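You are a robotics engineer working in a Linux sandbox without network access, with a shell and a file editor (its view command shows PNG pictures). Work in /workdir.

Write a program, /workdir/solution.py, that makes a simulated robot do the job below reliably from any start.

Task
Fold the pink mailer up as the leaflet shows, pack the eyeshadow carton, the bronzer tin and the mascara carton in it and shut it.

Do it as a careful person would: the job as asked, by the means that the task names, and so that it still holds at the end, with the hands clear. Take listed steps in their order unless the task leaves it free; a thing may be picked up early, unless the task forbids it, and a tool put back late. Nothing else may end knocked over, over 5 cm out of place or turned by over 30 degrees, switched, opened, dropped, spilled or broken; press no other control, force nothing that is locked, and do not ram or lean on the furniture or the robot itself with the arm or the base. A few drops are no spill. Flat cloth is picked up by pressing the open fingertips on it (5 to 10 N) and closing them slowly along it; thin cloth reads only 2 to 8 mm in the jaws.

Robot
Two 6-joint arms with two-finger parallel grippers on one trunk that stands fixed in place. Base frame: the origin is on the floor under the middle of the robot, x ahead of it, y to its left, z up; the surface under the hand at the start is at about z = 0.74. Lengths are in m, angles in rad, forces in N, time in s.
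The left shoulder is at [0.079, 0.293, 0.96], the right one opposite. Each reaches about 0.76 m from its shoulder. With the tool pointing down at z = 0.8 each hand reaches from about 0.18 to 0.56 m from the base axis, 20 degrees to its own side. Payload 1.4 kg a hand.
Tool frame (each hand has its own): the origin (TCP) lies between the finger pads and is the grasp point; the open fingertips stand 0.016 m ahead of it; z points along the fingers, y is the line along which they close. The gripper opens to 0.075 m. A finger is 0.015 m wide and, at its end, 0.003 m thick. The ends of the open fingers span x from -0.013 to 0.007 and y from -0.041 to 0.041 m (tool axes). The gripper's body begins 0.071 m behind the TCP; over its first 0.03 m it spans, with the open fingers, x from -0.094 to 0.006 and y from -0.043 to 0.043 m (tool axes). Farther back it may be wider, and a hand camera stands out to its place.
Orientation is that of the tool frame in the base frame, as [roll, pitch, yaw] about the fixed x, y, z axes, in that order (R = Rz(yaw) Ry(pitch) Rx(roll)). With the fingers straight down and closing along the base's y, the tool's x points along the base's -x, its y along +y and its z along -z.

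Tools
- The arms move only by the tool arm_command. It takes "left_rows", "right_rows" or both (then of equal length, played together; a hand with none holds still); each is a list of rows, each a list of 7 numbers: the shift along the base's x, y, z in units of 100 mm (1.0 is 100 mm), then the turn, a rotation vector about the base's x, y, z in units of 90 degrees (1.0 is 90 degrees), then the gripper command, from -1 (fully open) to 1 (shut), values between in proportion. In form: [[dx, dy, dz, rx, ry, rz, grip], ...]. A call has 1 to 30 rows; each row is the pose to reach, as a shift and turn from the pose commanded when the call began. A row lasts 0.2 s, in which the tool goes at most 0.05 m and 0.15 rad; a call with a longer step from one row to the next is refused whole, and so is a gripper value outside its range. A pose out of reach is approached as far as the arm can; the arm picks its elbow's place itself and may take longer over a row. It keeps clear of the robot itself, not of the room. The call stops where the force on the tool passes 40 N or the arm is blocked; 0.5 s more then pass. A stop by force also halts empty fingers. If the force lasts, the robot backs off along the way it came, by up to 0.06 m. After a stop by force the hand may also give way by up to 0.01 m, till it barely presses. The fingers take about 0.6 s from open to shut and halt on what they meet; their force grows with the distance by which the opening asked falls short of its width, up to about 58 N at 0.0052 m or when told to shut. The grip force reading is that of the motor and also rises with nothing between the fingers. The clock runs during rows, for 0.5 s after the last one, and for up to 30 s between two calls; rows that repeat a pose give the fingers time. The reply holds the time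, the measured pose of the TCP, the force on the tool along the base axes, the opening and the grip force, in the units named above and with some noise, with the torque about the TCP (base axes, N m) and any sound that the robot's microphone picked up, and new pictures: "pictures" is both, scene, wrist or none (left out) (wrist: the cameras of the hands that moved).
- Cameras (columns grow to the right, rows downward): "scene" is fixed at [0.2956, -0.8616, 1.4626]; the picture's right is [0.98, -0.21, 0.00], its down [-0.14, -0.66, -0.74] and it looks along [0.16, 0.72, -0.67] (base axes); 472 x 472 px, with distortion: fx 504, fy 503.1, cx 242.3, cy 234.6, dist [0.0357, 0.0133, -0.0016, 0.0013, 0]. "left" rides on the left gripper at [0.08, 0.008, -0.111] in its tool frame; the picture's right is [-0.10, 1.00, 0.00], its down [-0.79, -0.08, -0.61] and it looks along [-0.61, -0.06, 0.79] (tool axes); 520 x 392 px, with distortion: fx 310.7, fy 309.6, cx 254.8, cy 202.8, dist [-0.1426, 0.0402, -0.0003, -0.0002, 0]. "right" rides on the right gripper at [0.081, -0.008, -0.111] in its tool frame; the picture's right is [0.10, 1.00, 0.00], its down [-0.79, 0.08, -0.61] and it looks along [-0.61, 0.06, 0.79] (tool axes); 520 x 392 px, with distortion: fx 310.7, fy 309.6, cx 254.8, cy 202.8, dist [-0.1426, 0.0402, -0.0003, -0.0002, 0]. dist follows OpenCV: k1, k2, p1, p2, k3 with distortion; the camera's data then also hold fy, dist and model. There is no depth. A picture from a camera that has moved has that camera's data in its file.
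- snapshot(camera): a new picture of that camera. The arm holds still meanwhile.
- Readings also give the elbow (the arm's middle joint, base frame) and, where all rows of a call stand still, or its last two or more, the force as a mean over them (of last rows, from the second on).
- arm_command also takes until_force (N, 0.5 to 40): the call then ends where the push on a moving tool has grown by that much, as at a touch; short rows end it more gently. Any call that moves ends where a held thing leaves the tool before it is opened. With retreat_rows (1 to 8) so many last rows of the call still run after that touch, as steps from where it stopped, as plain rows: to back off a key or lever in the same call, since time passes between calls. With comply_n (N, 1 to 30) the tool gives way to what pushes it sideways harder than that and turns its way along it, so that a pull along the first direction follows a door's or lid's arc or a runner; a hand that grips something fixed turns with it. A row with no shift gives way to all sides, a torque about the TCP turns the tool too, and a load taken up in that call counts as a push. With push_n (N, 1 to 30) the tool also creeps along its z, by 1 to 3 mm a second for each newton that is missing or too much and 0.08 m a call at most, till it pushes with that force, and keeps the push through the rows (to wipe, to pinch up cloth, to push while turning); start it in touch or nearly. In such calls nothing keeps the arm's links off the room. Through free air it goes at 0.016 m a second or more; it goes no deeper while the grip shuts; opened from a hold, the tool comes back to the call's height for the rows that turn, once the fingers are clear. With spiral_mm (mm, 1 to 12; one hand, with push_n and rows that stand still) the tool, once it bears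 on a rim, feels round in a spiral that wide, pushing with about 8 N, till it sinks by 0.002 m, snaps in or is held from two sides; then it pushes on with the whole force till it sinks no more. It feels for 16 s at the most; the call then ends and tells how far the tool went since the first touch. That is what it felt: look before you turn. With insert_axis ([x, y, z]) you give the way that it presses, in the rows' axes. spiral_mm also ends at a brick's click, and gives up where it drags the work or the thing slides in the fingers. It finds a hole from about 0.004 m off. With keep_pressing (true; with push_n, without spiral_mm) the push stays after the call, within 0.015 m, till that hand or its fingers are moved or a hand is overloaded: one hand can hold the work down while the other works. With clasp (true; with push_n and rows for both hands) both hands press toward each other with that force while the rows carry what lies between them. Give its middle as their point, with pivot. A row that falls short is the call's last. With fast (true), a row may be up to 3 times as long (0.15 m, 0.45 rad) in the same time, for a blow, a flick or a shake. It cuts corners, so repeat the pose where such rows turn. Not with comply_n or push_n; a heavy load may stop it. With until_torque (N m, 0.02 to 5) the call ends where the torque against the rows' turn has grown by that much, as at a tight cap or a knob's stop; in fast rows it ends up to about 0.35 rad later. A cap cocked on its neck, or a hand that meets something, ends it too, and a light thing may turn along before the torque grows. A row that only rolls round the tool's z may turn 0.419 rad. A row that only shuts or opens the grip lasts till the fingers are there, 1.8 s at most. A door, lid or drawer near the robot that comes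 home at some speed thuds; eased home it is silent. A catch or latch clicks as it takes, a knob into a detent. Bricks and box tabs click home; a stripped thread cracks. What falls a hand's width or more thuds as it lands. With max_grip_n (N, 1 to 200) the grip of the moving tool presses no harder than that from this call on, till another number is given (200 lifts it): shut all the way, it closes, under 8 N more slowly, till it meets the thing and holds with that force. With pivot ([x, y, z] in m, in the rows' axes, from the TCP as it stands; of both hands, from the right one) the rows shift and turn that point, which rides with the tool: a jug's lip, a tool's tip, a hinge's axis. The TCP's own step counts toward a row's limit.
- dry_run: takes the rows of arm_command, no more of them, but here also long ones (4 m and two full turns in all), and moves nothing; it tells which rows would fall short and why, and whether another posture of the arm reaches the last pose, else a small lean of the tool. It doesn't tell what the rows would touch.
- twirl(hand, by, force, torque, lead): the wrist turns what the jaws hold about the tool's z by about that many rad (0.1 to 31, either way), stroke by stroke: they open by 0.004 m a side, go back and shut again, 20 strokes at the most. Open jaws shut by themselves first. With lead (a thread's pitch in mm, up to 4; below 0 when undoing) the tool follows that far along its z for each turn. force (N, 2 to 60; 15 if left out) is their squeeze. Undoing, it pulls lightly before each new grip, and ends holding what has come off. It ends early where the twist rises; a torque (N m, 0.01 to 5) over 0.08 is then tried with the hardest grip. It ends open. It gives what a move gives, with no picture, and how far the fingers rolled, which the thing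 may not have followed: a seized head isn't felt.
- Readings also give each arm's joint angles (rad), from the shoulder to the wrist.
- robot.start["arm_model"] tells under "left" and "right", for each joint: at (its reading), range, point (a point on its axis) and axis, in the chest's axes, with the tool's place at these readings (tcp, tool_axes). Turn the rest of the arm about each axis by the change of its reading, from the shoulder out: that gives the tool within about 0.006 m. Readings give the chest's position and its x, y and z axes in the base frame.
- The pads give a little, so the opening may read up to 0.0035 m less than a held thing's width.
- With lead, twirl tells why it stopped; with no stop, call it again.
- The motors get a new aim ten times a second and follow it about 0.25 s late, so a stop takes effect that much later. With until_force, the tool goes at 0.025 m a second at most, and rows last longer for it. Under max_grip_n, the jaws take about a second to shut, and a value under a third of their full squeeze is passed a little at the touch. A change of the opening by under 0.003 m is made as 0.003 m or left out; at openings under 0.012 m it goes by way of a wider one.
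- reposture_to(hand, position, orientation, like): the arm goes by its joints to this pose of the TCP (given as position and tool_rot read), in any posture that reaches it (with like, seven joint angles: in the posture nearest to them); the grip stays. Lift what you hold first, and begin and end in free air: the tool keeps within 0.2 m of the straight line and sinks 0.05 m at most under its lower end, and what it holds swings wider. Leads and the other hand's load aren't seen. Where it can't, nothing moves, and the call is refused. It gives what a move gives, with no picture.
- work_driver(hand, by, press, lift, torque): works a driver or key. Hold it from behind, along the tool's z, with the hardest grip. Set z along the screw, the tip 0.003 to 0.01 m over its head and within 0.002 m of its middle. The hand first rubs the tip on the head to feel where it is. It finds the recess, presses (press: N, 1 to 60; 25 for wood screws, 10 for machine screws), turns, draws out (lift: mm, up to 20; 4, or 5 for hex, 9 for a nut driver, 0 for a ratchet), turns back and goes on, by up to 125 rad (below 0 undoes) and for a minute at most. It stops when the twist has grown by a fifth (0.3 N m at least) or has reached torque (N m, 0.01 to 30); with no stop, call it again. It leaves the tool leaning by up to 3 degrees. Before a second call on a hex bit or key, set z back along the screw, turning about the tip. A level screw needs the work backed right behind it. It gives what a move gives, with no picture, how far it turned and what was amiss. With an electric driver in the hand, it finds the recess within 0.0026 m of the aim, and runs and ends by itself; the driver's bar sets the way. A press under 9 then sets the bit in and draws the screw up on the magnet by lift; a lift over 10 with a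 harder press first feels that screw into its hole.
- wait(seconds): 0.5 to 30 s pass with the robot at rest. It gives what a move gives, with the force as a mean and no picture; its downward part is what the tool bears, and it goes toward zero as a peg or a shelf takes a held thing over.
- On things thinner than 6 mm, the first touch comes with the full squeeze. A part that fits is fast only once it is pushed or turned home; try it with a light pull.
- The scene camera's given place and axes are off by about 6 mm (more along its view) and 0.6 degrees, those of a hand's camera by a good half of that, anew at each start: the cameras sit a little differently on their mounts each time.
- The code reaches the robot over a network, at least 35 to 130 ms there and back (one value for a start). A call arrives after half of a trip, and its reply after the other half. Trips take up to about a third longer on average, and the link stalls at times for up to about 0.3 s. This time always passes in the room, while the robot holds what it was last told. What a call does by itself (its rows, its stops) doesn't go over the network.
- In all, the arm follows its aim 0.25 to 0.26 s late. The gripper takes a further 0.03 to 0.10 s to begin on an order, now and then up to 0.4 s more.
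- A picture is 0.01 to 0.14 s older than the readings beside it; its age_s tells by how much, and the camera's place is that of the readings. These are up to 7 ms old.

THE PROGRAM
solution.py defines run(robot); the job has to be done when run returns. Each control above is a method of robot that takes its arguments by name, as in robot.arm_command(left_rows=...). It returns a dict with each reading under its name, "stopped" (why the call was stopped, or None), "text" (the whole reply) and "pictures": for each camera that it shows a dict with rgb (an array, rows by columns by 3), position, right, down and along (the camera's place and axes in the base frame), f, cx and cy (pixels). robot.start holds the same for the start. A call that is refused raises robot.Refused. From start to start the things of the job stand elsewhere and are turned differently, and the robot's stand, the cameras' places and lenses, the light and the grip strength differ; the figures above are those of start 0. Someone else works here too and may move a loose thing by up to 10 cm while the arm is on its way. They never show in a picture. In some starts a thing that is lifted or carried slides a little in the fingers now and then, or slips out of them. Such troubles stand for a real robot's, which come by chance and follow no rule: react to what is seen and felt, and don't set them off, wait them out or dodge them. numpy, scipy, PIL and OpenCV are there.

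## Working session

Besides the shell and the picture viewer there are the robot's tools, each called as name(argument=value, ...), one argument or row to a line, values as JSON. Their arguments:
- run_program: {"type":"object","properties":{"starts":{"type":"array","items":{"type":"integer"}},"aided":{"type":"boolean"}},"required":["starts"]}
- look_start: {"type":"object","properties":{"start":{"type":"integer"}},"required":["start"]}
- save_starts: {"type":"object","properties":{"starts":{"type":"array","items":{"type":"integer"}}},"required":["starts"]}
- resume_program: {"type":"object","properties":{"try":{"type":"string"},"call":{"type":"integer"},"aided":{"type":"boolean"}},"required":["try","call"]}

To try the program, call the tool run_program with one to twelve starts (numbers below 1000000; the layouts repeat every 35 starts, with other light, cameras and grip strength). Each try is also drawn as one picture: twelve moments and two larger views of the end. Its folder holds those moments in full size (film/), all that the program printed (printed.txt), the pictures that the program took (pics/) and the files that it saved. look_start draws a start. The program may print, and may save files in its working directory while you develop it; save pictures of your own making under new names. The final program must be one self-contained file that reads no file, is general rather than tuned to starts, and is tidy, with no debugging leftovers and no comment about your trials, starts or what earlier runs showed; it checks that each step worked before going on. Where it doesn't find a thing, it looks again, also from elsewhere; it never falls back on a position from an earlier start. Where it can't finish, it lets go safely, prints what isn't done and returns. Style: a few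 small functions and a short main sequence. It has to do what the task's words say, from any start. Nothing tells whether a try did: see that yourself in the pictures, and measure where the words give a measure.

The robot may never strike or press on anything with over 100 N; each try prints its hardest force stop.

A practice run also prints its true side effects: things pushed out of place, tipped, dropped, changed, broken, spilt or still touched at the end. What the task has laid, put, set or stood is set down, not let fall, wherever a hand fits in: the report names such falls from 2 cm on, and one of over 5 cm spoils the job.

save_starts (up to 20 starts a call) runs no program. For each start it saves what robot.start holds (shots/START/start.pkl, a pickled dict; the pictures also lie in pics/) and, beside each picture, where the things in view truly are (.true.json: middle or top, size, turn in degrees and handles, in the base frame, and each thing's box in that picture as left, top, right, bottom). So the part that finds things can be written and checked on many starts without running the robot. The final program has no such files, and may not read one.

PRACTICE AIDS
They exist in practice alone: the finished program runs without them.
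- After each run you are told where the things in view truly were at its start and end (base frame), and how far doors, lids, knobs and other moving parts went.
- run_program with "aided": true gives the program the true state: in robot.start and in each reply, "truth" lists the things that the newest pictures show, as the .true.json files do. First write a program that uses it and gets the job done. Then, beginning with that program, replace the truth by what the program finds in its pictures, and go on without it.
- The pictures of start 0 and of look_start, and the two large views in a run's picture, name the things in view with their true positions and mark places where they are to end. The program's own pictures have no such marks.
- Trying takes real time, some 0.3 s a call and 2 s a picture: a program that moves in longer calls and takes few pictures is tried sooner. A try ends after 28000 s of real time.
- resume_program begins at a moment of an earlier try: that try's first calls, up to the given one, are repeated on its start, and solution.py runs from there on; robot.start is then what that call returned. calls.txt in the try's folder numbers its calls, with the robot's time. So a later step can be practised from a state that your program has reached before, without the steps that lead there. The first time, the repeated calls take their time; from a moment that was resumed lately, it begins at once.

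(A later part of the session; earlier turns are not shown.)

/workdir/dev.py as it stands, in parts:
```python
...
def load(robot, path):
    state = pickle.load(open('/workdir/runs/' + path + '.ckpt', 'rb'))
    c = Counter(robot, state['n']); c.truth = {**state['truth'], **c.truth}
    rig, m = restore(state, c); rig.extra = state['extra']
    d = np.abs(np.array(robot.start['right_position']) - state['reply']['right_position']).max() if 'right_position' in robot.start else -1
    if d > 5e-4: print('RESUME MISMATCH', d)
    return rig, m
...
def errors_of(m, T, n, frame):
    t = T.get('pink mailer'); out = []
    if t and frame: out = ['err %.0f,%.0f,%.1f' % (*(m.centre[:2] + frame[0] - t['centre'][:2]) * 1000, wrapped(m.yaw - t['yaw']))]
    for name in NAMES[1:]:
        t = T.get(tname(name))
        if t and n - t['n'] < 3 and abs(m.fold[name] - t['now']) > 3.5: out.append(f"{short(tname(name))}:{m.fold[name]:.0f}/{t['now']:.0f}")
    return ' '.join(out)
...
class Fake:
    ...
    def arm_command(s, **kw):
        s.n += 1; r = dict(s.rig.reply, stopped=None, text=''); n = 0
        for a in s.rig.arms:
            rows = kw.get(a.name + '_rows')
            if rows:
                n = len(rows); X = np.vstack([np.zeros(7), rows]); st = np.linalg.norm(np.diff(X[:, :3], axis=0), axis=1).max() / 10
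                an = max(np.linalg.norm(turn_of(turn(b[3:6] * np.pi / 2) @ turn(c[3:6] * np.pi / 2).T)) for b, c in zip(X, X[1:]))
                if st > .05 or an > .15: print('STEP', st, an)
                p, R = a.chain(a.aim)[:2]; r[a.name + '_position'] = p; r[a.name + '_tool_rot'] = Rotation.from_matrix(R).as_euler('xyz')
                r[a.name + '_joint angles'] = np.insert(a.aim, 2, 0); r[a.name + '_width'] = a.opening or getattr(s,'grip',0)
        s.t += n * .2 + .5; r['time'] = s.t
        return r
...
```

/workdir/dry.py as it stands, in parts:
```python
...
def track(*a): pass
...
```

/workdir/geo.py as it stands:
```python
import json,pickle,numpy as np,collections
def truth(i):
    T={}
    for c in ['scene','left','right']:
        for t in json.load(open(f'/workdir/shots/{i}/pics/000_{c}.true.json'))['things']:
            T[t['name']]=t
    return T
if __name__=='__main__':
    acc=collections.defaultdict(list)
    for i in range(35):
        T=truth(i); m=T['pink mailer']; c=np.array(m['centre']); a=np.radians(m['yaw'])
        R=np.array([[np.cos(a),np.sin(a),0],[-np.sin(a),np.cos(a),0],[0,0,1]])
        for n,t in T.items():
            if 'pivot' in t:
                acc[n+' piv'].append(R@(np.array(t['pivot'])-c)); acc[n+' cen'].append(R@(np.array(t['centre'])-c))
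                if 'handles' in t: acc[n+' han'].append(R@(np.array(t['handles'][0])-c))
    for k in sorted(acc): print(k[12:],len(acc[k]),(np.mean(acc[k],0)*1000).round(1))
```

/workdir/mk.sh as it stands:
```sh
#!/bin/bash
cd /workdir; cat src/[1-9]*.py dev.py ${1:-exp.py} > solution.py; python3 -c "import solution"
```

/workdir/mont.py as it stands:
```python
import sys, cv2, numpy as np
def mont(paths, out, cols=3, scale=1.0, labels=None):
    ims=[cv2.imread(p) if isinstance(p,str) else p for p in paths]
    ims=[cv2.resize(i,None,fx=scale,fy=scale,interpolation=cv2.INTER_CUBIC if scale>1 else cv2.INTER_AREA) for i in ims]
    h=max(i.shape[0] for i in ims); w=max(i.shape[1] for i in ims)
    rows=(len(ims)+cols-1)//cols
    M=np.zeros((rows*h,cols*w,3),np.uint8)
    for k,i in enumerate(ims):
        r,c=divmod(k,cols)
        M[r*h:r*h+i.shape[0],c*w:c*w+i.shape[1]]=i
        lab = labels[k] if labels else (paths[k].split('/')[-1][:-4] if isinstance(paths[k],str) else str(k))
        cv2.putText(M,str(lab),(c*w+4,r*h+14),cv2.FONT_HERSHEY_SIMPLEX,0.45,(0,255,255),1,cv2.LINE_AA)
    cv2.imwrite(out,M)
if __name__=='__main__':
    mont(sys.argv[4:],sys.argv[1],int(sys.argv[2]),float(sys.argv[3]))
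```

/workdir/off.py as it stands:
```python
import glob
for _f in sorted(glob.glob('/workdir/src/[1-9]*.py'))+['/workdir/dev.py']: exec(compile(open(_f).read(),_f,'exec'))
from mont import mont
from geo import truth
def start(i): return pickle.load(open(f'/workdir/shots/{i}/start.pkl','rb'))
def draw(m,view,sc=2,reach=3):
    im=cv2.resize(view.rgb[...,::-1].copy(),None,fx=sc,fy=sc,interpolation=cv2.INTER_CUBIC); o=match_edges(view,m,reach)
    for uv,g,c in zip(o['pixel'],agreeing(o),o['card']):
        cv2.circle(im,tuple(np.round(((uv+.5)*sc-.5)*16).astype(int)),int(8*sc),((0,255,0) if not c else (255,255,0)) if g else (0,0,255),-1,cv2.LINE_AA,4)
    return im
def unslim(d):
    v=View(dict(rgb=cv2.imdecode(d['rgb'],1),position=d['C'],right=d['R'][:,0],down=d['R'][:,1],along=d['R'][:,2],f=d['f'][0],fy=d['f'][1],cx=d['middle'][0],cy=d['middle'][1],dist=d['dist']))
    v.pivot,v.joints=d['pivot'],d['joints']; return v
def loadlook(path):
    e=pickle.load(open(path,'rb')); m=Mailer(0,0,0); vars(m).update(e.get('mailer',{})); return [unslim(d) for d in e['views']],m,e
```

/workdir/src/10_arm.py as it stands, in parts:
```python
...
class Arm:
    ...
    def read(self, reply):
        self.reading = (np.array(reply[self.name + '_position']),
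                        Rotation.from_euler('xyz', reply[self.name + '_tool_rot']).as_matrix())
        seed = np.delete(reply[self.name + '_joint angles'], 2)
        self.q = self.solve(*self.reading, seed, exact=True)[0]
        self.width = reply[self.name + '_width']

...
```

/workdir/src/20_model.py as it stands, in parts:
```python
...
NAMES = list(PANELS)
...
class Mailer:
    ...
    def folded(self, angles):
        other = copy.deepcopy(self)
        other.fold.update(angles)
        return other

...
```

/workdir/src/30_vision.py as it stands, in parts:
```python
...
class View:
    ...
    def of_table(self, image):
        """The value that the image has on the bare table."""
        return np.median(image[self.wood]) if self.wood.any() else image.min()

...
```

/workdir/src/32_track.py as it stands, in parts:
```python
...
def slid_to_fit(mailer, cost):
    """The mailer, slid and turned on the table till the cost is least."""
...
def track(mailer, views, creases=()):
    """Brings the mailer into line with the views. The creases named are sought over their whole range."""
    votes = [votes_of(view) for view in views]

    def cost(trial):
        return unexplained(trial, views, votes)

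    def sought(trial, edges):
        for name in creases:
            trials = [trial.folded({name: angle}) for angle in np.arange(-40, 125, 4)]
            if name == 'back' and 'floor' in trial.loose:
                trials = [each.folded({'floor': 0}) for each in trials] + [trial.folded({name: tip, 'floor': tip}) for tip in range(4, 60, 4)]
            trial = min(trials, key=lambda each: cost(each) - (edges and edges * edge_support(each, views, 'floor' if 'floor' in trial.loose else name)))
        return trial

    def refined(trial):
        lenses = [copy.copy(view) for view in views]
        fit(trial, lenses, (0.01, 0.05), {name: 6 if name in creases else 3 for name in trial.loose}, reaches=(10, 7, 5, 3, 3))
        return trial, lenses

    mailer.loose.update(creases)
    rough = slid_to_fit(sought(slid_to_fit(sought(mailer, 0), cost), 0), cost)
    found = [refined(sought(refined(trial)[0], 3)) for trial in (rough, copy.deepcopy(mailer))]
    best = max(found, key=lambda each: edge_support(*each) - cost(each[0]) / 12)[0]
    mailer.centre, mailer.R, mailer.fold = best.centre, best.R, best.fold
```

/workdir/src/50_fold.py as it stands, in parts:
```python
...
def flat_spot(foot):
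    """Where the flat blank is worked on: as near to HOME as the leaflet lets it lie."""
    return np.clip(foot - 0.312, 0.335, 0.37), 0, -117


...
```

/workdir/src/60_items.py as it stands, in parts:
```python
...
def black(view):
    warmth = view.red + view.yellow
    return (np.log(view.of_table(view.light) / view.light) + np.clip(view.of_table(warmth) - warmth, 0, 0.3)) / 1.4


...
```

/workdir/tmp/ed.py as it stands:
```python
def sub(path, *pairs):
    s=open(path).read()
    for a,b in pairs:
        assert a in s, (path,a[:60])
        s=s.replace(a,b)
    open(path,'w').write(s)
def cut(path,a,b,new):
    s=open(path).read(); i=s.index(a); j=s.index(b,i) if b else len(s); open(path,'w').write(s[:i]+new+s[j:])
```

```bash
cd /workdir; python3 - <<'E'
exec(open('tmp/ed.py').read())
sub('src/50_fold.py',("0.335, 0.37), 0, -117","0.335, 0.37), 0, np.interp(foot, (0.63, 0.65), (-125, -117))"))
sub('dev.py',("    for name in NAMES[1:]:\n","    if t and abs(m.fold['floor'] - t['tilt']) > 3: out.append(f\"tip:{m.fold['floor']:.0f}/{t['tilt']:.0f}\")\n    for name in NAMES[1:]:\n"))
E
AT=.335,0,-125 python3 dry.py .63 1 2
cat > tmp/tip.py <<'E'
exec(open('/workdir/off.py').read())
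for f in sorted(glob.glob('runs/065_start0/look0[123]*.pkl'))[8:]:
    vs,m,e=loadlook(f); t=time.time()
    if len(vs)<2: continue
    m.loose|={'floor'} if e['n']>152 else set(); m.fold.update({'left front ear':-28,'right front ear':-28})
    track(m,vs,['back','left back ear','right back ear'] if e['n']>152 else ['front','left front ear','right front ear']); print(e['n'],errors_of(m,e['truth'],e['n'],e['frame']),round(m.fold['back']),round(m.fold['floor']),'%.1fs'%(time.time()-t))
E
python3 tmp/tip.py
```

```text
# the front wall
crack_front:151 r:plat=-5
crack_front:156 r:plat=2
crack_front:158 r:plat=2
crack_front:151 r:plat=-3
fold_front:183 r:plat=-1
# the back wall
TROUBLE the front wall is not in the fingers
194 err -24,20,-3.1 tip:42/14 FW:90/94 RFE:-28/-34 RBE:-36/-0 LFE:-28/-34 46 42 3.8s
204 err -1,3,-0.8 17 18 3.9s
225 err -3,4,-1.3 22 23 3.9s
246 err -1,5,-1.7 20 22 3.9s
267 err -4,5,-1.2 RBE:-3/0 24 26 3.8s
277 err -4,5,-1.1 25 27 3.7s
287 err -4,5,-1.7 24 26 3.9s
297 err -5,4,-1.0 25 26 4.1s
307 err -52,12,-0.5 tip:53/26 RFE:-27/-34 RBE:-27/0 LFE:-27/-34 57 53 3.9s
```

```bash
cd /workdir; python3 - <<'E'
exec(open('tmp/ed.py').read())
sub('dev.py',("getattr(s,'grip',0)","getattr(s,'grip',0) or .0025"))
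sub('src/32_track.py',('''    rough = slid_to_fit(sought(slid_to_fit(sought(mailer, 0), cost), 0), cost)
''','''    starts = [sought(mailer, 0)] + [mailer.folded({'back': tip, 'floor': tip}) for tip in (0, 15, 30) if 'floor' in mailer.loose]
    rough = slid_to_fit(sought(min((slid_to_fit(start, cost) for start in starts), key=cost), 0), cost)
'''))
E
python3 tmp/tip.py; AT=.335,0,-125 python3 dry.py .63 2 2; ./mk.sh
```

```text
194 err -2,2,-1.0 14 14 4.4s
204 err -1,3,-0.8 17 18 4.2s
225 err -3,4,-1.3 22 23 4.2s
246 err -1,5,-1.7 20 22 4.5s
267 err -4,5,-1.2 RBE:-3/0 24 26 4.3s
277 err -4,5,-1.1 25 27 4.5s
287 err -4,5,-1.7 25 26 4.4s
297 err -5,4,-1.0 25 26 4.4s
307 err -6,4,-1.3 25 26 4.3s
# the back wall
fold_back:250 r:plat=0
let_go:46 r:plat=0
dry ok 25 calls 69.9 s
```

run_program(
  starts=[0,19,15,17],
  aided=true,
)

```text
start 0: the program ran to its end; ended at 975 s after 447 calls; force stops 0; side effects: none; picture: runs/066_start0/film.png
truly, at the start (base frame, m): pink mailer middle [0.478, -0.037, 0.741], turned -151.0 degrees; eyeshadow carton middle [0.379, 0.263, 0.748], turned 55.0 degrees; pink mailer inside top [0.479, -0.041, 0.743], turned -151.0 degrees; bronzer tin middle [0.537, 0.27, 0.748], turned 6.0 degrees; mascara carton middle [0.432, -0.478, 0.749], turned 160.0 degrees; pink mailer right inner wall middle [0.294, -0.141, 0.741], turned to -0.0 degrees (shut 90.0, open 0.0); pink mailer right wall top middle [0.327, -0.122, 0.741], turned to -0.0 degrees (shut 90.0, open 0.0); pink mailer right outer wall middle [0.361, -0.103, 0.741], turned to -0.0 degrees (shut 90.0, open 0.0); pink mailer front wall middle [0.432, 0.043, 0.741], turned to 0.0 degrees (shut 90.0, open 0.0); pink mailer right back ear middle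 [0.418, -0.175, 0.741], turned to 0.0 degrees (shut 90.0, open 0.0); pink mailer right front ear middle [0.328, -0.017, 0.741], turned to -0.0 degrees (shut 90.0, open 0.0); pink mailer left front ear middle [0.538, 0.101, 0.741], turned to -0.0 degrees (shut 90.0, open 0.0); pink mailer right lid wing middle [0.468, -0.252, 0.741], turned to 0.0 degrees (shut 90.0, open 0.0); pink mailer back wall middle [0.523, -0.117, 0.741], turned to -0.0 degrees (shut 90.0, open 0.0); pink mailer left outer wall middle [0.594, 0.029, 0.741], turned to -0.0 degrees (shut 90.0, open 0.0); pink mailer lid middle [0.567, -0.196, 0.741], turned to -0.0 degrees (shut 90.0, open 0.0)
truly, at the end (base frame, m): pink mailer middle [0.382, 0.009, 0.741], turned -87.0 degrees; eyeshadow carton middle [0.361, 0.386, 0.748], turned 1.0 degrees; pink mailer inside top [0.386, 0.009, 0.743], turned -87.0 degrees; bronzer tin middle [0.537, 0.27, 0.748], turned 6.0 degrees; mascara carton middle [0.432, -0.478, 0.749], turned 160.0 degrees; pink mailer left front ear middle [0.306, 0.124, 0.774], turned to -24.3 degrees (shut 90.0, open 0.0); pink mailer left lid wing middle [0.485, 0.127, 0.856], turned to 0.1 degrees (shut 90.0, open 0.0); pink mailer left inner wall middle [0.373, 0.22, 0.742], turned to 0.1 degrees (shut 90.0, open 0.0); pink mailer right lid wing middle [0.496, -0.099, 0.856], turned to 0.0 degrees (shut 90.0, open 0.0); pink mailer right inner wall middle [0.391, -0.202, 0.742], turned to 0.1 degrees (shut 90.0, open 0.0); pink mailer right front ear middle [0.351, -0.086, 0.778], turned to 92.7 degrees (shut 90.0, open 0.0); pink mailer right wall top middle [0.39, -0.164, 0.742], turned to -0.1 degrees (shut 90.0, open 0.0); pink mailer left wall top middle [0.374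, 0.182, 0.742], turned to -0.1 degrees (shut 90.0, open 0.0); pink mailer left back ear middle [0.425, 0.108, 0.783], turned to 85.7 degrees (shut 90.0, open 0.0); pink mailer right outer wall middle [0.388, -0.125, 0.742], turned to 0.0 degrees (shut 90.0, open 0.0); pink mailer left outer wall middle [0.376, 0.143, 0.742], turned to 0.0 degrees (shut 90.0, open 0.0)
truly, parts that move: pink mailer right inner wall turns from 90 (shut) to 0 (open) degrees: -0 at the start, -0.1 to 0.2 on the way, 0.1 at the end; pink mailer right wall top turns from 90 (shut) to 0 (open) degrees: -0 at the start, -0.2 to 0.2 on the way, -0.1 at the end; pink mailer right outer wall turns from 90 (shut) to 0 (open) degrees: -0 at the start, -0.1 to 2.9 on the way, 0 at the end; pink mailer front wall turns from 90 (shut) to 0 (open) degrees: 0 at the start, 0 to 152.9 on the way, 83 at the end; pink mailer right back ear turns from 90 (shut) to 0 (open) degrees: 0 at the start, -32.5 to 156.5 on the way, 92.9 at the end; pink mailer right front ear turns from 90 (shut) to 0 (open) degrees: -0 at the start, -50.4 to 156.4 on the way, 92.7 at the end; pink mailer left front ear turns from 90 (shut) to 0 (open) degrees: -0 at the start, -50.4 to 0.6 on the way, -24.3 at the end; pink mailer right lid wing turns from 90 (shut) to 0 (open) degrees: 0 at the start, 0 to 0 on the way, 0 at the end
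[s0 call 53 t=72]
[s1 call 78 t=126]
[s2 call 125 t=268]
[s3 call 152 t=354]
179 TROUBLE right hand out of reach, approached as far as the arm can: row 5 (row 5: the arm would meet the robot'
195 TROUBLE right hand out of reach, approached as far as the arm can: row 5 (row 5: the arm would meet the robot'
211 TROUBLE right hand out of reach, approached as far as the arm can: row 5 (row 5: the arm would meet the robot'
249 TROUBLE left hand out of reach, approached as far as the arm can: row 3 (row 3: the arm would meet the robot's
265 TROUBLE left hand out of reach, approached as far as the arm can: row 3 (row 3: the arm would meet the robot's
282 TROUBLE left hand out of reach, approached as far as the arm can: row 3 (row 3: the arm would meet the robot's
298 TROUBLE left hand out of reach, approached as far as the arm can: row 3 (row 3: the arm would meet the robot's
315 TROUBLE left hand out of reach, approached as far as the arm can: row 3 (row 3: the arm would meet the robot's
331 TROUBLE left hand out of reach, approached as far as the arm can: row 3 (row 3: the arm would meet the robot's
348 TROUBLE left hand out of reach, approached as far as the arm can: row 3 (row 3: the arm would meet the robot's
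364 TROUBLE left hand out of reach, approached as far as the arm can: row 3 (row 3: the arm would meet the robot's
380 TROUBLE left hand out of reach, approached as far as the arm can: row 3 (row 3: the arm would meet the robot's
397 TROUBLE left hand out of reach, approached as far as the arm can: row 3 (row 3: the arm would meet the robot's
413 TROUBLE left hand out of reach, approached as far as the arm can: row 3 (row 3: the arm would meet the robot's
429 TROUBLE left hand out of reach, approached as far as the arm can: row 3 (row 3: the arm would meet the robot's
FAILED the ears left hand out of reach, approached as far as the arm can: row 3 (row 3: the arm would meet the robot's body; short by 0.011 m and 0.0 rad)

start 19: the program ran to its end; ended at 1653 s after 882 calls; force stops 0; side effects: none; picture: runs/066_start19/film.png
truly, at the start (base frame, m): pink mailer middle [0.379, -0.035, 0.741], turned -87.0 degrees; eyeshadow carton middle [0.289, 0.272, 0.748], turned 73.0 degrees; pink mailer inside top [0.383, -0.035, 0.743], turned -87.0 degrees; bronzer tin middle [0.4, 0.297, 0.748], turned -75.0 degrees; mascara carton middle [0.331, -0.357, 0.749], turned -54.0 degrees; pink mailer right front ear middle [0.295, -0.16, 0.741], turned to -0.0 degrees (shut 90.0, open 0.0); pink mailer left front ear middle [0.283, 0.08, 0.741], turned to -0.0 degrees (shut 90.0, open 0.0); pink mailer left wall top middle [0.37, 0.137, 0.741], turned to 0.0 degrees (shut 90.0, open 0.0); pink mailer left outer wall middle [0.372, 0.099, 0.741], turned to -0.0 degrees (shut 90.0, open 0.0); pink mailer left inner wall middle [0.368, 0.176, 0.741], turned to 0.0 degrees (shut 90.0, open 0.0); pink mailer right outer wall middle [0.386, -0.169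, 0.741], turned to -0.0 degrees (shut 90.0, open 0.0); pink mailer front wall middle [0.288, -0.04, 0.741], turned to 0.0 degrees (shut 90.0, open 0.0); pink mailer right wall top middle [0.388, -0.208, 0.741], turned to 0.0 degrees (shut 90.0, open 0.0); pink mailer right inner wall middle [0.39, -0.246, 0.741], turned to 0.0 degrees (shut 90.0, open 0.0); pink mailer left back ear middle [0.464, 0.089, 0.741], turned to 0.0 degrees (shut 90.0, open 0.0); pink mailer right back ear middle [0.476, -0.15, 0.741], turned to 0.0 degrees (shut 90.0, open 0.0)
truly, at the end (base frame, m): pink mailer middle [0.39, 0.001, 0.741], turned -90.0 degrees; eyeshadow carton middle [0.334, 0.389, 0.748], turned 145.0 degrees; pink mailer inside top [0.394, 0.001, 0.743], turned -90.0 degrees; bronzer tin middle [0.327, 0.492, 0.748], turned -30.0 degrees; mascara carton middle [0.425, -0.003, 0.752], turned 89.0 degrees; pink mailer right lid wing middle [0.448, -0.113, 0.867], turned to 0.0 degrees (shut 90.0, open 0.0); pink mailer left lid wing middle [0.448, 0.114, 0.867], turned to 0.0 degrees (shut 90.0, open 0.0); pink mailer right wall top middle [0.39, -0.094, 0.813], turned to 90.2 degrees (shut 90.0, open 0.0); pink mailer left wall top middle [0.39, 0.096, 0.813], turned to 89.7 degrees (shut 90.0, open 0.0); pink mailer tuck flap middle [0.45, 0.001, 0.954], turned to -0.2 degrees (shut 90.0, open 0.0); pink mailer right outer wall middle [0.39, -0.098, 0.777], turned to 89.6 degrees (shut 90.0, open 0.0); pink mailer right inner wall middle [0.39, -0.091, 0.778], turned to 89.2 degrees (shut 90.0, open 0.0); pink mailer left outer wall middle [0.39, 0.099, 0.777], turned to 89.6 degrees (shut 90.0, open 0.0); pink mailer left inner wall middle [0.39, 0.092, 0.778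], turned to 89.7 degrees (shut 90.0, open 0.0); pink mailer right back ear middle [0.422, -0.094, 0.776], turned to 89.5 degrees (shut 90.0, open 0.0); pink mailer lid middle [0.448, 0.001, 0.867], turned to -0.4 degrees (shut 90.0, open 0.0)
truly, parts that move: pink mailer right front ear turns from 90 (shut) to 0 (open) degrees: -0 at the start, -30 to 157.5 on the way, 89.5 at the end; pink mailer left front ear turns from 90 (shut) to 0 (open) degrees: -0 at the start, -30 to 158.8 on the way, 89.5 at the end; pink mailer left wall top turns from 90 (shut) to 0 (open) degrees: 0 at the start, -0.2 to 89.8 on the way, 89.7 at the end; pink mailer left outer wall turns from 90 (shut) to 0 (open) degrees: -0 at the start, -0.1 to 90.5 on the way, 89.6 at the end; pink mailer left inner wall turns from 90 (shut) to 0 (open) degrees: 0 at the start, 0 to 110.8 on the way, 89.7 at the end; pink mailer right outer wall turns from 90 (shut) to 0 (open) degrees: -0 at the start, -0 to 90.4 on the way, 89.6 at the end; pink mailer front wall turns from 90 (shut) to 0 (open) degrees: 0 at the start, 0 to 147.7 on the way, 90.4 at the end; pink mailer right wall top turns from 90 (shut) to 0 (open) degrees: 0 at the start, -0.1 to 99.1 on the way, 90.2 at the end
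[s0 call 53 t=72]
[s1 call 98 t=166]
[s2 call 165 t=354]
[s3 call 192 t=439]
[s4 call 256 t=644]
[s5 call 294 t=728]
[s6 call 335 t=832]
415 TROUBLE the mascara carton is not found
465 TROUBLE the mascara carton is not found
515 TROUBLE the mascara carton is not found
565 TROUBLE the mascara carton is not found
615 TROUBLE the mascara carton is not found
665 TROUBLE the mascara carton is not found
715 TROUBLE the mascara carton is not found
765 TROUBLE the mascara carton is not found
815 TROUBLE the mascara carton is not found
865 TROUBLE the mascara carton is not found
FAILED packing the mascara carton the mascara carton is not found

start 15: the program ran to its end; ended at 237 s after 141 calls; force stops 0; side effects: none; picture: runs/066_start15/film.png
truly, at the start (base frame, m): pink mailer middle [0.317, -0.014, 0.741], turned -154.0 degrees; eyeshadow carton middle [0.249, 0.218, 0.748], turned -65.0 degrees; pink mailer inside top [0.319, -0.018, 0.743], turned -154.0 degrees; bronzer tin middle [0.459, 0.25, 0.748], turned 127.0 degrees; mascara carton middle [0.346, -0.503, 0.749], turned -103.0 degrees; pink mailer front wall middle [0.277, 0.068, 0.741], turned to 0.0 degrees (shut 90.0, open 0.0); pink mailer left front ear middle [0.386, 0.119, 0.741], turned to -0.0 degrees (shut 90.0, open 0.0); pink mailer right back ear middle [0.248, -0.148, 0.741], turned to 0.0 degrees (shut 90.0, open 0.0); pink mailer right lid wing middle [0.294, -0.228, 0.741], turned to 0.0 degrees (shut 90.0, open 0.0); pink mailer back wall middle [0.357, -0.097, 0.741], turned to -0.0 degrees (shut 90.0, open 0.0); pink mailer lid middle [0.396, -0.179, 0.741], turned to -0.0 degrees (shut 90.0, open 0.0); pink mailer left outer wall middle [0.438, 0.044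, 0.741], turned to -0.0 degrees (shut 90.0, open 0.0); pink mailer right outer wall middle [0.196, -0.072, 0.741], turned to -0.0 degrees (shut 90.0, open 0.0); pink mailer right front ear middle [0.169, 0.015, 0.741], turned to -0.0 degrees (shut 90.0, open 0.0); pink mailer left wall top middle [0.473, 0.061, 0.741], turned to 0.0 degrees (shut 90.0, open 0.0); pink mailer right wall top middle [0.161, -0.089, 0.741], turned to -0.0 degrees (shut 90.0, open 0.0)
truly, at the end (base frame, m): pink mailer middle [0.317, -0.014, 0.741], turned -154.0 degrees; eyeshadow carton middle [0.314, 0.363, 0.748], turned -70.0 degrees; pink mailer inside top [0.319, -0.018, 0.743], turned -154.0 degrees; mascara carton middle [0.346, -0.503, 0.749], turned -103.0 degrees; pink mailer tuck flap middle [0.434, -0.257, 0.741], turned to -0.0 degrees (shut 90.0, open 0.0); pink mailer lid middle [0.396, -0.179, 0.741], turned to -0.0 degrees (shut 90.0, open 0.0); pink mailer left lid wing middle [0.498, -0.129, 0.741], turned to 0.0 degrees (shut 90.0, open 0.0); pink mailer back wall middle [0.357, -0.097, 0.741], turned to -0.0 degrees (shut 90.0, open 0.0); pink mailer left back ear middle [0.464, -0.044, 0.741], turned to 0.0 degrees (shut 90.0, open 0.0); pink mailer right lid wing middle [0.294, -0.228, 0.741], turned to 0.0 degrees (shut 90.0, open 0.0); pink mailer right back ear middle [0.248, -0.148, 0.741], turned to 0.0 degrees (shut 90.0, open 0.0); leaflet middle [0.755, -0.087, 0.873], turned -87.0 degrees; pink mailer left outer wall middle [0.438, 0.044, 0.741], turned to -0.0 degrees (shut 90.0, open 0.0); pink mailer left front ear middle [0.386, 0.119, 0.741], turned to -0.0 degrees (shut 90.0, open 0.0); pink mailer left wall top middle [0.473, 0.061, 0.741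], turned to 0.0 degrees (shut 90.0, open 0.0); pink mailer front wall middle [0.277, 0.068, 0.741], turned to 0.0 degrees (shut 90.0, open 0.0)
truly, parts that move: pink mailer front wall turns from 90 (shut) to 0 (open) degrees: 0 at the start, 0 to 0 on the way, 0 at the end; pink mailer left front ear turns from 90 (shut) to 0 (open) degrees: -0 at the start, -0 to -0 on the way, -0 at the end; pink mailer right back ear turns from 90 (shut) to 0 (open) degrees: 0 at the start, 0 to 0 on the way, 0 at the end; pink mailer right lid wing turns from 90 (shut) to 0 (open) degrees: 0 at the start, 0 to 0 on the way, 0 at the end; pink mailer back wall turns from 90 (shut) to 0 (open) degrees: -0 at the start, -0 to -0 on the way, -0 at the end; pink mailer lid turns from 90 (shut) to 0 (open) degrees: -0 at the start, -0 to -0 on the way, -0 at the end; pink mailer left outer wall turns from 90 (shut) to 0 (open) degrees: -0 at the start, -0 to -0 on the way, -0 at the end; pink mailer right outer wall turns from 90 (shut) to 0 (open) degrees: -0 at the start, -0 to -0 on the way, -0 at the end
[s0 call 53 t=78]
FAILED making room for the blank the eyeshadow carton is not found

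start 17: the program ran to its end; ended at 898 s after 390 calls; force stops 1, the hardest at 40 N; side effects: none; picture: runs/066_start17/film.png
truly, at the start (base frame, m): pink mailer middle [0.4, -0.043, 0.741], turned -40.0 degrees; eyeshadow carton middle [0.323, 0.347, 0.748], turned -128.0 degrees; pink mailer inside top [0.403, -0.04, 0.743], turned -40.0 degrees; bronzer tin middle [0.489, 0.441, 0.748], turned 24.0 degrees; mascara carton middle [0.379, -0.386, 0.749], turned 5.0 degrees; pink mailer front wall middle [0.342, -0.114, 0.741], turned to 0.0 degrees (shut 90.0, open 0.0); pink mailer left lid wing middle [0.429, 0.169, 0.741], turned to 0.0 degrees (shut 90.0, open 0.0); pink mailer left front ear middle [0.25, -0.036, 0.741], turned to -0.0 degrees (shut 90.0, open 0.0); pink mailer left back ear middle [0.366, 0.103, 0.741], turned to 0.0 degrees (shut 90.0, open 0.0); pink mailer left outer wall middle [0.297, 0.043, 0.741], turned to -0.0 degrees (shut 90.0, open 0.0); pink mailer left wall top middle [0.267, 0.067, 0.741], turned to 0.0 degrees (shut 90.0, open 0.0); pink mailer left inner wall middle [0.238, 0.092, 0.741], turned to 0.0 degrees (shut 90.0, open 0.0); pink mailer right front ear middle [0.435, -0.189, 0.741], turned to -0.0 degrees (shut 90.0, open 0.0); pink mailer back wall middle [0.459, 0.028, 0.741], turned to -0.0 degrees (shut 90.0, open 0.0); pink mailer lid middle [0.517, 0.097, 0.741], turned to -0.0 degrees (shut 90.0, open 0.0); pink mailer right outer wall middle [0.503, -0.129, 0.741], turned to -0.0 degrees (shut 90.0, open 0.0)
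truly, at the end (base frame, m): pink mailer middle [0.382, -0.005, 0.741], turned -91.0 degrees; eyeshadow carton middle [0.323, 0.347, 0.748], turned -128.0 degrees; pink mailer inside top [0.386, -0.005, 0.743], turned -91.0 degrees; bronzer tin middle [0.489, 0.441, 0.748], turned 24.0 degrees; mascara carton middle [0.379, -0.386, 0.749], turned 5.0 degrees; pink mailer right lid wing middle [0.486, -0.121, 0.856], turned to 0.0 degrees (shut 90.0, open 0.0); pink mailer left lid wing middle [0.492, 0.106, 0.856], turned to 0.3 degrees (shut 90.0, open 0.0); pink mailer right inner wall middle [0.377, -0.216, 0.742], turned to 0.1 degrees (shut 90.0, open 0.0); pink mailer left inner wall middle [0.387, 0.206, 0.742], turned to 0.1 degrees (shut 90.0, open 0.0); pink mailer left front ear middle [0.346, 0.089, 0.78], turned to 93.4 degrees (shut 90.0, open 0.0); pink mailer right front ear middle [0.341, -0.098, 0.78], turned to 91.9 degrees (shut 90.0, open 0.0); pink mailer right wall top middle [0.378, -0.178, 0.742], turned to -0.1 degrees (shut 90.0, open 0.0); pink mailer left wall top middle [0.386, 0.168, 0.742], turned to -0.1 degrees (shut 90.0, open 0.0); pink mailer left back ear middle [0.431, 0.091, 0.783], turned to 84.9 degrees (shut 90.0, open 0.0); pink mailer right outer wall middle [0.378, -0.139, 0.742], turned to 0.0 degrees (shut 90.0, open 0.0); pink mailer left outer wall middle [0.385, 0.129, 0.742], turned to 0.0 degrees (shut 90.0, open 0.0)
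truly, parts that move: pink mailer front wall turns from 90 (shut) to 0 (open) degrees: 0 at the start, 0 to 147.2 on the way, 79.3 at the end; pink mailer left lid wing turns from 90 (shut) to 0 (open) degrees: 0 at the start, 0 to 0.3 on the way, 0.3 at the end; pink mailer left front ear turns from 90 (shut) to 0 (open) degrees: -0 at the start, -27.9 to 157.3 on the way, 93.4 at the end; pink mailer left back ear turns from 90 (shut) to 0 (open) degrees: 0 at the start, -42.4 to 143.6 on the way, 84.9 at the end; pink mailer left outer wall turns from 90 (shut) to 0 (open) degrees: -0 at the start, -0 to 0.4 on the way, 0 at the end; pink mailer left wall top turns from 90 (shut) to 0 (open) degrees: 0 at the start, -0.2 to 0 on the way, -0.1 at the end; pink mailer left inner wall turns from 90 (shut) to 0 (open) degrees: 0 at the start, 0 to 0.2 on the way, 0.1 at the end; pink mailer right front ear turns from 90 (shut) to 0 (open) degrees: -0 at the start, -27.9 to 154.9 on the way, 91.9 at the end
[s0 call 52 t=74]
[s1 call 60 t=92]
88 TROUBLE stopped in row 18 (right hand): the force on the tool passed its limit at 40 N (the readings are from 
[s2 call 143 t=312]
[s3 call 180 t=422]
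237 TROUBLE a pose is out of the left arm's reach
249 TROUBLE a pose is out of the left arm's reach
261 TROUBLE a pose is out of the left arm's reach
273 TROUBLE a pose is out of the left arm's reach
285 TROUBLE a pose is out of the left arm's reach
297 TROUBLE a pose is out of the left arm's reach
309 TROUBLE a pose is out of the left arm's reach
321 TROUBLE a pose is out of the left arm's reach
334 TROUBLE a pose is out of the left arm's reach
345 TROUBLE a pose is out of the left arm's reach
360 TROUBLE a pose is out of the left arm's reach
372 TROUBLE a pose is out of the left arm's reach
FAILED the ears a pose is out of the left arm's reach
```

```bash
cd /workdir; for s in 0 19 15 17; do echo "--- $s"; tail -n +4 runs/066_start$s/log.txt | cut -c1-190; done
```

```text
--- 0
# making room for the blank
58 items [ 418. -487.  -21.] [379. 251.  54.] [534. 254.  18.] 
66 picked eyeshadow carton w51.2 h2.1 eyes=379,264,32,56,0
68 set eyeshadow carton w51.2 e[-8. -1.  4.] eyes=360,385,8,1,0
75 items [ 417. -486.  -21.] [363. 373. 180.] [534. 254. 110.] 
78 == 469,-47,-152 err -1,1,-0.6 | 
# the front wall
82 dragged l[-155.  -68.    0.] e[-3. -5.  0.] r[157.  63.   1.] e[5. 0. 1.] @386,2,1,-120,0
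87 == 380,-7,-121 err 2,2,-0.7 | 
94 down -6 r[ 26. -87.  -0.] e[ 4.  2. -1.] shut 71.6 r[ 26. -88.  -0.] e[ 4.  1. -2.] > w 33.5 r[ 25. -71.  12.] e[  3.   9. -12.] @388,1,1,-120,0 FW=6
100 == 373,-4,-121 err 1,2,-0.6 | @379,5,1,-120,0
107 down -6 r[ 26. -87.   0.] e[ 4.  1. -1.] shut 72.8 r[ 26. -87.   0.] e[ 4.  1. -1.] > w 66.3 r[ 27. -82.  22.] e[ 5. -1. -2.] @382,3,0,-119,0 FW=45
113 == 376,-6,-120 err 1,3,-1.4 | FW=23
118 front l[-54. -17.  33.] e[ 1. -5.  4.] FW=145 LFE=-21 RFE=-21
125 == 376,-6,-121 err 2,1,-1.5 | FW=90 LFE=-24 RFE=-24
# the back wall
128 pinched 2.5 l[ -1. -57.  45.] e[-1. -1. -2.] @380,5,1,-119,0
136 == 369,6,-115 err 2,3,-1.4 | @375,15,1,-114,1
145 pressed r[64.  6. 42.] e[ 2. -4.  8.] @377,17,0,-112,0 BW=144 FW=88 LBE=-14 lid=2 RBE=-14
152 == 371,7,-113 err 2,1,-1.1 | BW=88 FW=83 lid=0 RBE=-12
# the ears
155 pinched 2.5 l[ -1. -63.  44.] e[-1. -1. -3.] @375,18,0,-112,0
162 == 377,1,-90 err 2,2,-0.7 | @382,10,0,-89,0 BW=84 FW=90
166 right back ear r[59. 42. 24.] e[-3.  7.  5.] BW=70 RBE=156
173 == 376,1,-90 err 2,2,-0.9 RBE:97/93 | RBE=93
179 TROUBLE right hand out of reach, approached as far as the arm can: row 5 (row 5: the arm would meet the robot's body; short by 0.014 m and 0.017 rad) 
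IK right 2mm 2deg [ 0.261 -0.129  0.794] [ 0.87 -0.15  2.89 -0.12  1.97  2.03]
189 == 376,1,-90 err 2,2,-1.0 | 
195 TROUBLE right hand out of reach, approached as far as the arm can: row 5 (row 5: the arm would meet the robot's body; short by 0.018 m and 0.017 rad) 
IK right 2mm 2deg [ 0.261 -0.131  0.795] [ 0.87 -0.16  2.9  -0.11  1.97  2.03]
205 == 376,1,-90 err 2,2,-0.9 RBE:97/93 | 
211 TROUBLE right hand out of reach, approached as far as the arm can: row 5 (row 5: the arm would meet the robot's body; short by 0.014 m and 0.017 rad) 
IK right 2mm 2deg [ 0.262 -0.13   0.792] [ 0.86 -0.14  2.9  -0.13  1.96  2.03]
221 == 376,1,-90 err 2,2,-0.9 RBE:97/93 | 
225 right front ear r[ 63. -35.  15.] e[ 1. -1. -1.] FW=83 RFE=156
232 == 375,1,-90 err 1,3,-1.1 | RFE=93
236 left back ear l[-64.  34.  17.] e[-2. -6. -6.] @379,10,7,-89,3 BW=64 LBE=144 ROW=3
243 == 373,0,-90 err 1,2,-0.8 | @379,10,0,-89,0 LBE=86 ROW=0
249 TROUBLE left hand out of reach, approached as far as the arm can: row 3 (row 3: the arm would meet the robot's body; short by 0.017 m and 0.0 rad) 
259 == 373,0,-90 err 1,2,-0.8 | 
265 TROUBLE left hand out of reach, approached as far as the arm can: row 3 (row 3: the arm would meet the robot's body; short by 0.012 m and 0.0 rad) 
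IK left 3mm 3deg [0.235 0.135 0.854] [ 0.92 -0.53  2.79  0.48  2.07  2.03]
276 == 373,1,-90 err 1,2,-0.8 | 
282 TROUBLE left hand out of reach, approached as far as the arm can: row 3 (row 3: the arm would meet the robot's body; short by 0.013 m and 0.0 rad) 
292 == 372,1,-90 err 1,2,-0.8 | 
298 TROUBLE left hand out of reach, approached as far as the arm can: row 3 (row 3: the arm would meet the robot's body; short by 0.014 m and 0.0 rad) 
IK left 3mm 3deg [0.233 0.136 0.855] [ 0.92 -0.54  2.78  0.5   2.06  2.03]
309 == 373,1,-90 err 1,2,-0.7 | 
315 TROUBLE left hand out of reach, approached as far as the arm can: row 3 (row 3: the arm would meet the robot's body; short by 0.014 m and 0.0 rad) 
325 == 373,1,-90 err 1,3,-0.7 | 
331 TROUBLE left hand out of reach, approached as far as the arm can: row 3 (row 3: the arm would meet the robot's body; short by 0.014 m and 0.0 rad) 
IK left 3mm 3deg [0.234 0.136 0.855] [ 0.93 -0.53  2.78  0.49  2.07  2.03]
342 == 373,1,-90 err 1,2,-0.7 | 
348 TROUBLE left hand out of reach, approached as far as the arm can: row 3 (row 3: the arm would meet the robot's body; short by 0.015 m and 0.0 rad) 
358 == 373,1,-90 err 1,2,-0.9 | 
364 TROUBLE left hand out of reach, approached as far as the arm can: row 3 (row 3: the arm would meet the robot's body; short by 0.013 m and 0.0 rad) 
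374 == 373,1,-90 err 1,2,-0.8 | 
380 TROUBLE left hand out of reach, approached as far as the arm can: row 3 (row 3: the arm would meet the robot's body; short by 0.014 m and 0.0 rad) 
IK left 2mm 3deg [0.233 0.136 0.855] [ 0.93 -0.54  2.78  0.5   2.07  2.03]
391 == 374,-0,-89 err 0,1,-1.3 | @381,10,0,-88,0
397 TROUBLE left hand out of reach, approached as far as the arm can: row 3 (row 3: the arm would meet the robot's body; short by 0.012 m and 0.0 rad) 
407 == 375,-1,-89 err 1,2,-1.6 | 
413 TROUBLE left hand out of reach, approached as far as the arm can: row 3 (row 3: the arm would meet the robot's body; short by 0.013 m and 0.0 rad) 
IK left 1mm 2deg [0.249 0.132 0.82 ] [ 0.88 -0.31  2.84  0.22  2.06  2.03]
423 == 376,-1,-89 err 1,2,-1.7 | 
429 TROUBLE left hand out of reach, approached as far as the arm can: row 3 (row 3: the arm would meet the robot's body; short by 0.011 m and 0.0 rad) 
439 == 376,-1,-89 err 1,2,-1.6 | 
FAILED left hand out of reach, approached as far as the arm can: row 3 (row 3: the arm would meet the robot's body; short by 0.011 m and 0.0 rad)
--- 19
# making room for the blank
58 items [ 318. -355.  126.] [280. 270.  73.] [390. 295.  49.] 
66 picked eyeshadow carton w51.0 h2.2 eyes=292,272,31,73,0
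68 set eyeshadow carton w51.0 e[-1. -2.  4.] eyes=334,389,8,145,0
75 items [ 318. -355.  126.] [324. 386. 146.] [390. 295.  19.] 
83 picked bronzer tin w52.2 h2.3 bron=398,296,32,-76,0
85 set bronzer tin w52.2 e[-8. -5.  2.] bron=326,492,8,-30,0
95 items [ 318. -354.  126.] [324. 385. 145.] [317. 489. 134.] 
98 == 366,-36,-87 err -1,-0,-0.1 | 
# the front wall
102 dragged l[-156.  -56.    2.] e[-4.  7.  2.] r[152.  63.   2.] e[ 0. -0.  2.] @389,1,1,-119,0
107 == 375,0,-119 err -1,0,-0.6 | 
116 down -12 r[ 23. -87.  -1.] e[ 1.  1. -2.] shut 72.9 r[ 23. -88.  -1.] e[ 1.  1. -2.] > w 39.3 r[ 23. -73.  13.] e[  1.   8. -10.] FW=5
122 == 369,1,-118 err -2,-0,-0.1 | @383,2,1,-118,0
131 down -12 r[ 22. -86.  -1.] e[ 0.  3. -2.] shut 73.8 r[ 22. -86.  -1.] e[ 0.  2. -2.] > w 67.2 r[ 23. -80.  22.] e[ 1.  1. -2.] @387,0,0,-118,0 FW=38
137 == 373,-1,-118 err -1,-0,0.0 | FW=17
147 down -15 r[ 22. -83.  -1.] e[ 0.  3. -2.] shut 74.1 r[ 23. -83.  -1.] e[ 1.  3. -2.] > w 64.2 r[ 23. -77.  21.] e[ 1.  1. -4.] @392,-2,0,-118,0 FW=53
153 == 379,-3,-118 err -1,-1,0.1 | FW=28
158 front l[-55. -17.  32.] e[ 0. -4.  4.] FW=145 LFE=-20 RFE=-20
165 == 379,-4,-118 err -1,-1,-0.0 LFE:-11/-14 | FW=88 LFE=-14 RFE=-14
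# the back wall
168 pinched 2.4 l[ -1. -60.  43.] e[-1. -1. -4.] @390,-1,0,-118,0
176 == 369,7,-116 err -0,1,0.4 | @382,7,1,-116,0
185 pressed r[64.  2. 43.] e[ 2. -8.  9.] @384,10,0,-113,0 BW=145 FW=86 LBE=-16 lid=5 RBE=-16
192 == 370,8,-113 err -1,-1,0.1 LFE:-11/-14 | BW=90 FW=76 LBE=-19 lid=1 RBE=-14
# the ears
195 pinched 2.7 l[ -2. -67.  43.] e[-2.  1. -3.] 
202 == 378,-1,-90 err -0,0,-0.2 | @391,0,0,-90,0 BW=84 FW=88
206 right back ear r[59. 39. 22.] e[-3.  4.  4.] @389,0,1,-91,0 BW=73 RBE=155
213 == 377,-0,-91 err 1,1,0.4 | RBE=93
217 right front ear r[ 62. -37.  16.] e[-0. -2. -1.] FW=80 RFE=157
224 == 376,0,-91 err -1,1,0.3 | RFE=94
228 left back ear l[-60.  43.  26.] e[2. 4. 4.] @387,0,1,-90,0 BW=69 LBE=153
235 == 373,-0,-90 err -1,1,-0.3 | LBE=91
239 left front ear l[-61. -37.  19.] e[ 0. -0. -1.] LFE=158
246 == 373,-0,-90 err -2,1,-0.2 | LFE=94
IK left 5mm 2deg [0.531 0.151 0.942] [-0.03  1.24  0.32  1.51  0.54  0.08]
256 == 373,-1,-90 err -2,-0,-0.3 | BW=92
# the outer side walls
259 pinched 2.7 l[ 23. -65.  43.] e[-2. -0. -3.] BW=90
267 == 416,3,-89 err -0,1,0.6 lid:-3/1 ROW:-1/5 RWT:-0/4 RIW:-0/4 | @429,3,2,-90,1 BW=85 FW=88 RIW=4 ROW=5 RWT=4
275 == 417,4,-90 err 0,2,0.2 LBE:95/91 | @429,3,0,-90,0 RIW=1 ROW=13 RWT=1
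278 pinched 2.4 r[-23. -58.  41.] e[ 2.  0. -6.] 
286 == 412,-9,-91 err 1,-0,-0.5 lid:-3/1 LOW:-1/4 LBE:95/91 | @424,-8,1,-90,0 BW=81 LIW=3 LOW=4 LWT=3
294 == 412,-9,-90 err 1,1,-0.0 | LOW=12 LWT=1
# the inner side walls
301 rolled w34.5 l[-80.  15.  18.] e[ 7. -1.  1.] LIW=86 LOW=90 LWT=71
304 G9 w9.3 a90.0 b69.2 u92.0 z1.5 c0 | w9.3 a89.8 b82.6 u92.0 z-0.0 c2 | w17.7 a89.5 b89.8 u91.0 z-0.8 c2 None l[-89.  15.   6.] e[ 5. -1. -4.] BW=86 LFE=90 LIW=90 LWT=90
311 == 413,-9,-90 err 1,1,-0.4 | lid=-1
318 rolled w33.0 r[84. 16. 19.] e[-3.  0.  2.] @425,-10,0,-90,0 RIW=58 ROW=90 RWT=99
324 G32 w8.7 a89.9 b73.3 u92.1 z1.0 c2 | w8.7 a89.9 b73.3 u92.1 z1.0 c2 None r[95. 16. 19.] e[1. 0. 2.] RBE=90 RFE=90 RIW=107 RWT=73
328 G9 w9.0 a89.9 b80.7 u92.1 z0.2 c4 | w9.0 a90.2 b84.3 u92.0 z-0.3 c4 | w17.7 a89.5 b90.2 u90.8 z-0.9 c4 None r[89. 15.  6.] e[-5. -1. -4.] RIW=89 RWT=90
335 == 415,-10,-90 err 1,1,0.2 | BW=89
# packing the mascara carton
338 pinched 2.4 l[ -1. -59.  44.] e[-1. -0. -3.] 
345 == 379,-0,-90 err 2,-0,-0.2 | @390,1,0,-90,0 FW=90
353 items [ 318. -355.  126.] [324. 385. 145.] [316. 489. 212.] 
361 picked mascara carton w19.2 h1.8 masc=329,-357,33,-55,0
366 set mascara carton w19.2 e[-7. -6.  0.] masc=421,-6,15,90,19
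370 inside mascara carton [] masc=425,-3,12,89,0
374 == 379,0,-90 err 2,-0,-0.2 | 
415 TROUBLE the mascara carton is not found 
424 == 379,-0,-90 err 2,-0,-0.2 | 
465 TROUBLE the mascara carton is not found 
474 == 379,-0,-90 err 2,-0,-0.2 | 
515 TROUBLE the mascara carton is not found 
524 == 379,-0,-90 err 2,-1,-0.2 | 
565 TROUBLE the mascara carton is not found 
574 == 379,-0,-90 err 2,-0,-0.2 | 
615 TROUBLE the mascara carton is not found 
624 == 380,-0,-90 err 2,-0,-0.2 | 
665 TROUBLE the mascara carton is not found 
674 == 379,-0,-90 err 2,-0,-0.2 | 
715 TROUBLE the mascara carton is not found 
724 == 379,-0,-90 err 2,-0,-0.2 | 
765 TROUBLE the mascara carton is not found 
774 == 380,-0,-90 err 2,-0,-0.2 | 
815 TROUBLE the mascara carton is not found 
824 == 379,-0,-90 err 2,-0,-0.2 | 
865 TROUBLE the mascara carton is not found 
874 == 379,-0,-90 err 2,-0,-0.2 | 
FAILED the mascara carton is not found
--- 15
# making room for the blank
67 items [ 355. -506.   77.] [259. 214. 115.] [466. 246. 108.] 
74 picked eyeshadow carton w51.3 h1.3 eyes=251,219,31,-65,0
76 set eyeshadow carton w51.5 e[-3.  1.  2.] eyes=312,364,8,-70,0
83 items [ 356. -506.   77.] [321. 360. 111.] [466. 246. 120.] 
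91 picked bronzer tin w52.0 h2.4 bron=457,249,30,128,0
93 set bronzer tin w52.7 e[-3.  1. 13.] bron=312,364,24,-179,0
FAILED the eyeshadow carton is not found
--- 17
# making room for the blank
57 items [ 380. -373.    6.] [314. 352.  52.] [479. 447. 129.] 
60 == 395,-37,-39 err -1,-1,1.1 | 
# the front wall
64 dragged l[-152.   70.    5.] e[0. 7. 4.] r[153. -70.  -0.] e[ 1. -7. -0.] @394,-12,1,-89,0
69 == 388,-6,-88 err -2,-0,0.6 | 
73 dragged l[-156.  -57.    1.] e[-4.  6.  1.] r[155.  60.   1.] e[ 3. -3.  1.] @381,-7,1,-121,0
78 == 377,-1,-120 err -0,0,1.3 | 
88 TROUBLE stopped in row 18 (right hand): the force on the tool passed its limit at 40 N (the readings are from after the stop); the commanded pose is now the measured one @386,-8,1,-121,0 
100 == 382,-3,-120 err -1,-0,1.3 | 
110 down -15 r[ 23. -86.   1.] e[1. 2. 0.] shut 71.7 r[ 23. -87.   2.] e[1. 2. 0.] > w 67.2 r[ 21. -81.  24.] e[-1. -1.  0.] @392,-11,0,-120,0 FW=36
116 == 387,-5,-120 err -1,0,0.4 | FW=16
125 down -12 r[ 24. -83.   2.] e[2. 3. 0.] shut 73.5 r[ 24. -83.   2.] e[2. 3. 0.] > w 64.8 r[ 23. -79.  24.] e[ 1. -0. -0.] @397,-13,0,-120,0 FW=53
131 == 392,-7,-120 err -1,-0,0.3 | FW=27
136 front l[-54. -17.  32.] e[ 1. -5.  4.] FW=143 LFE=-17 RFE=-17
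143 == 394,-8,-120 err -0,-1,0.7 LFE:-9/-13 | FW=87 LFE=-13 RFE=-13
# the back wall
146 pinched 2.4 l[ -1. -60.  44.] e[-1. -1. -3.] 
153 == 370,-0,-118 err -1,-0,0.5 LFE:-10/-13 | @375,-6,1,-118,0
156 pinched 2.4 l[ -1. -60.  44.] e[-1. -2. -3.] @373,-5,1,-119,0
164 == 369,7,-116 err -1,0,1.3 | @374,0,1,-117,0
173 pressed r[65.  5. 43.] e[ 3. -5.  9.] @376,2,0,-115,0 BW=145 LBE=-16 lid=2 RBE=-16
180 == 370,7,-114 err -2,-1,1.3 LFE:-10/-13 | BW=90 FW=77 LBE=-20
# the ears
183 pinched 2.8 l[ -0. -67.  44.] e[-0.  0. -1.] 
190 == 379,1,-90 err -1,-1,0.7 | @384,-5,0,-91,0 BW=86 FW=87
194 right back ear r[60. 42. 22.] e[-1.  7.  4.] @382,-5,1,-91,0 BW=74 RBE=159
201 == 378,2,-91 err -0,0,0.3 | RBE=95
205 right front ear r[ 63. -36.  14.] e[ 1. -1. -3.] FW=82 RFE=154
212 == 377,2,-91 err -1,0,0.2 | RFE=92
216 left back ear l[-64.  34.  19.] e[-2. -4. -3.] @381,-5,8,-91,3 BW=61 LBE=142 ROW=2
223 == 376,1,-91 err -1,0,0.3 | @381,-5,0,-91,0 LBE=85 ROW=0
227 left front ear l[-61. -36.  18.] e[ 1.  0. -1.] BW=66 FW=79 LFE=157
234 == 375,1,-91 err -2,-0,0.4 | LFE=94
237 TROUBLE a pose is out of the left arm's reach 
246 == 376,2,-91 err -2,0,0.5 | 
249 TROUBLE a pose is out of the left arm's reach 
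258 == 375,1,-91 err -3,-0,0.4 | 
261 TROUBLE a pose is out of the left arm's reach 
270 == 375,1,-91 err -3,-0,0.4 | 
273 TROUBLE a pose is out of the left arm's reach 
282 == 375,1,-91 err -3,-0,0.4 | 
285 TROUBLE a pose is out of the left arm's reach 
294 == 376,1,-91 err -2,-0,0.4 | 
297 TROUBLE a pose is out of the left arm's reach 
306 == 375,1,-91 err -3,-0,0.4 | 
309 TROUBLE a pose is out of the left arm's reach 
318 == 375,1,-91 err -3,-0,0.5 | 
321 TROUBLE a pose is out of the left arm's reach 
IK left 6mm 1deg [0.555 0.174 0.923] [-0.05  1.2   0.45  1.4   0.53 -0.02]
331 == 376,1,-91 err -2,-0,0.4 | 
334 TROUBLE a pose is out of the left arm's reach 
343 == 376,1,-91 err -2,-0,0.4 | 
345 TROUBLE a pose is out of the left arm's reach 
357 == 376,1,-91 err -2,-0,0.4 | 
360 TROUBLE a pose is out of the left arm's reach 
369 == 376,0,-91 err -2,-1,0.4 | 
372 TROUBLE a pose is out of the left arm's reach 
IK left 13mm 6deg [0.554 0.174 0.911] [-0.05  1.42  0.06  1.51  0.53 -0.03]
382 == 375,1,-91 err -3,-0,0.4 | 
FAILED a pose is out of the left arm's reach
```

```bash
cd /workdir
python3 - <<'E'
exec(open('/workdir/off.py').read())
for f in sorted(glob.glob('runs/066_start19/sight*.pkl')):
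    e=pickle.load(open(f,'rb'))
    if e['best'][0]==0:
        v=unslim(e['views'][0]); b=black(v); print(f,v.wood.sum(),v.of_table(v.light))
        mont([v.rgb[...,::-1],cv2.applyColorMap(np.clip(b*200,0,255).astype(np.uint8),cv2.COLORMAP_JET)],'tmp/a.png',2,1,['','']); break
E
```

```text
runs/066_start19/sight028.pkl 47708 147.36746
```

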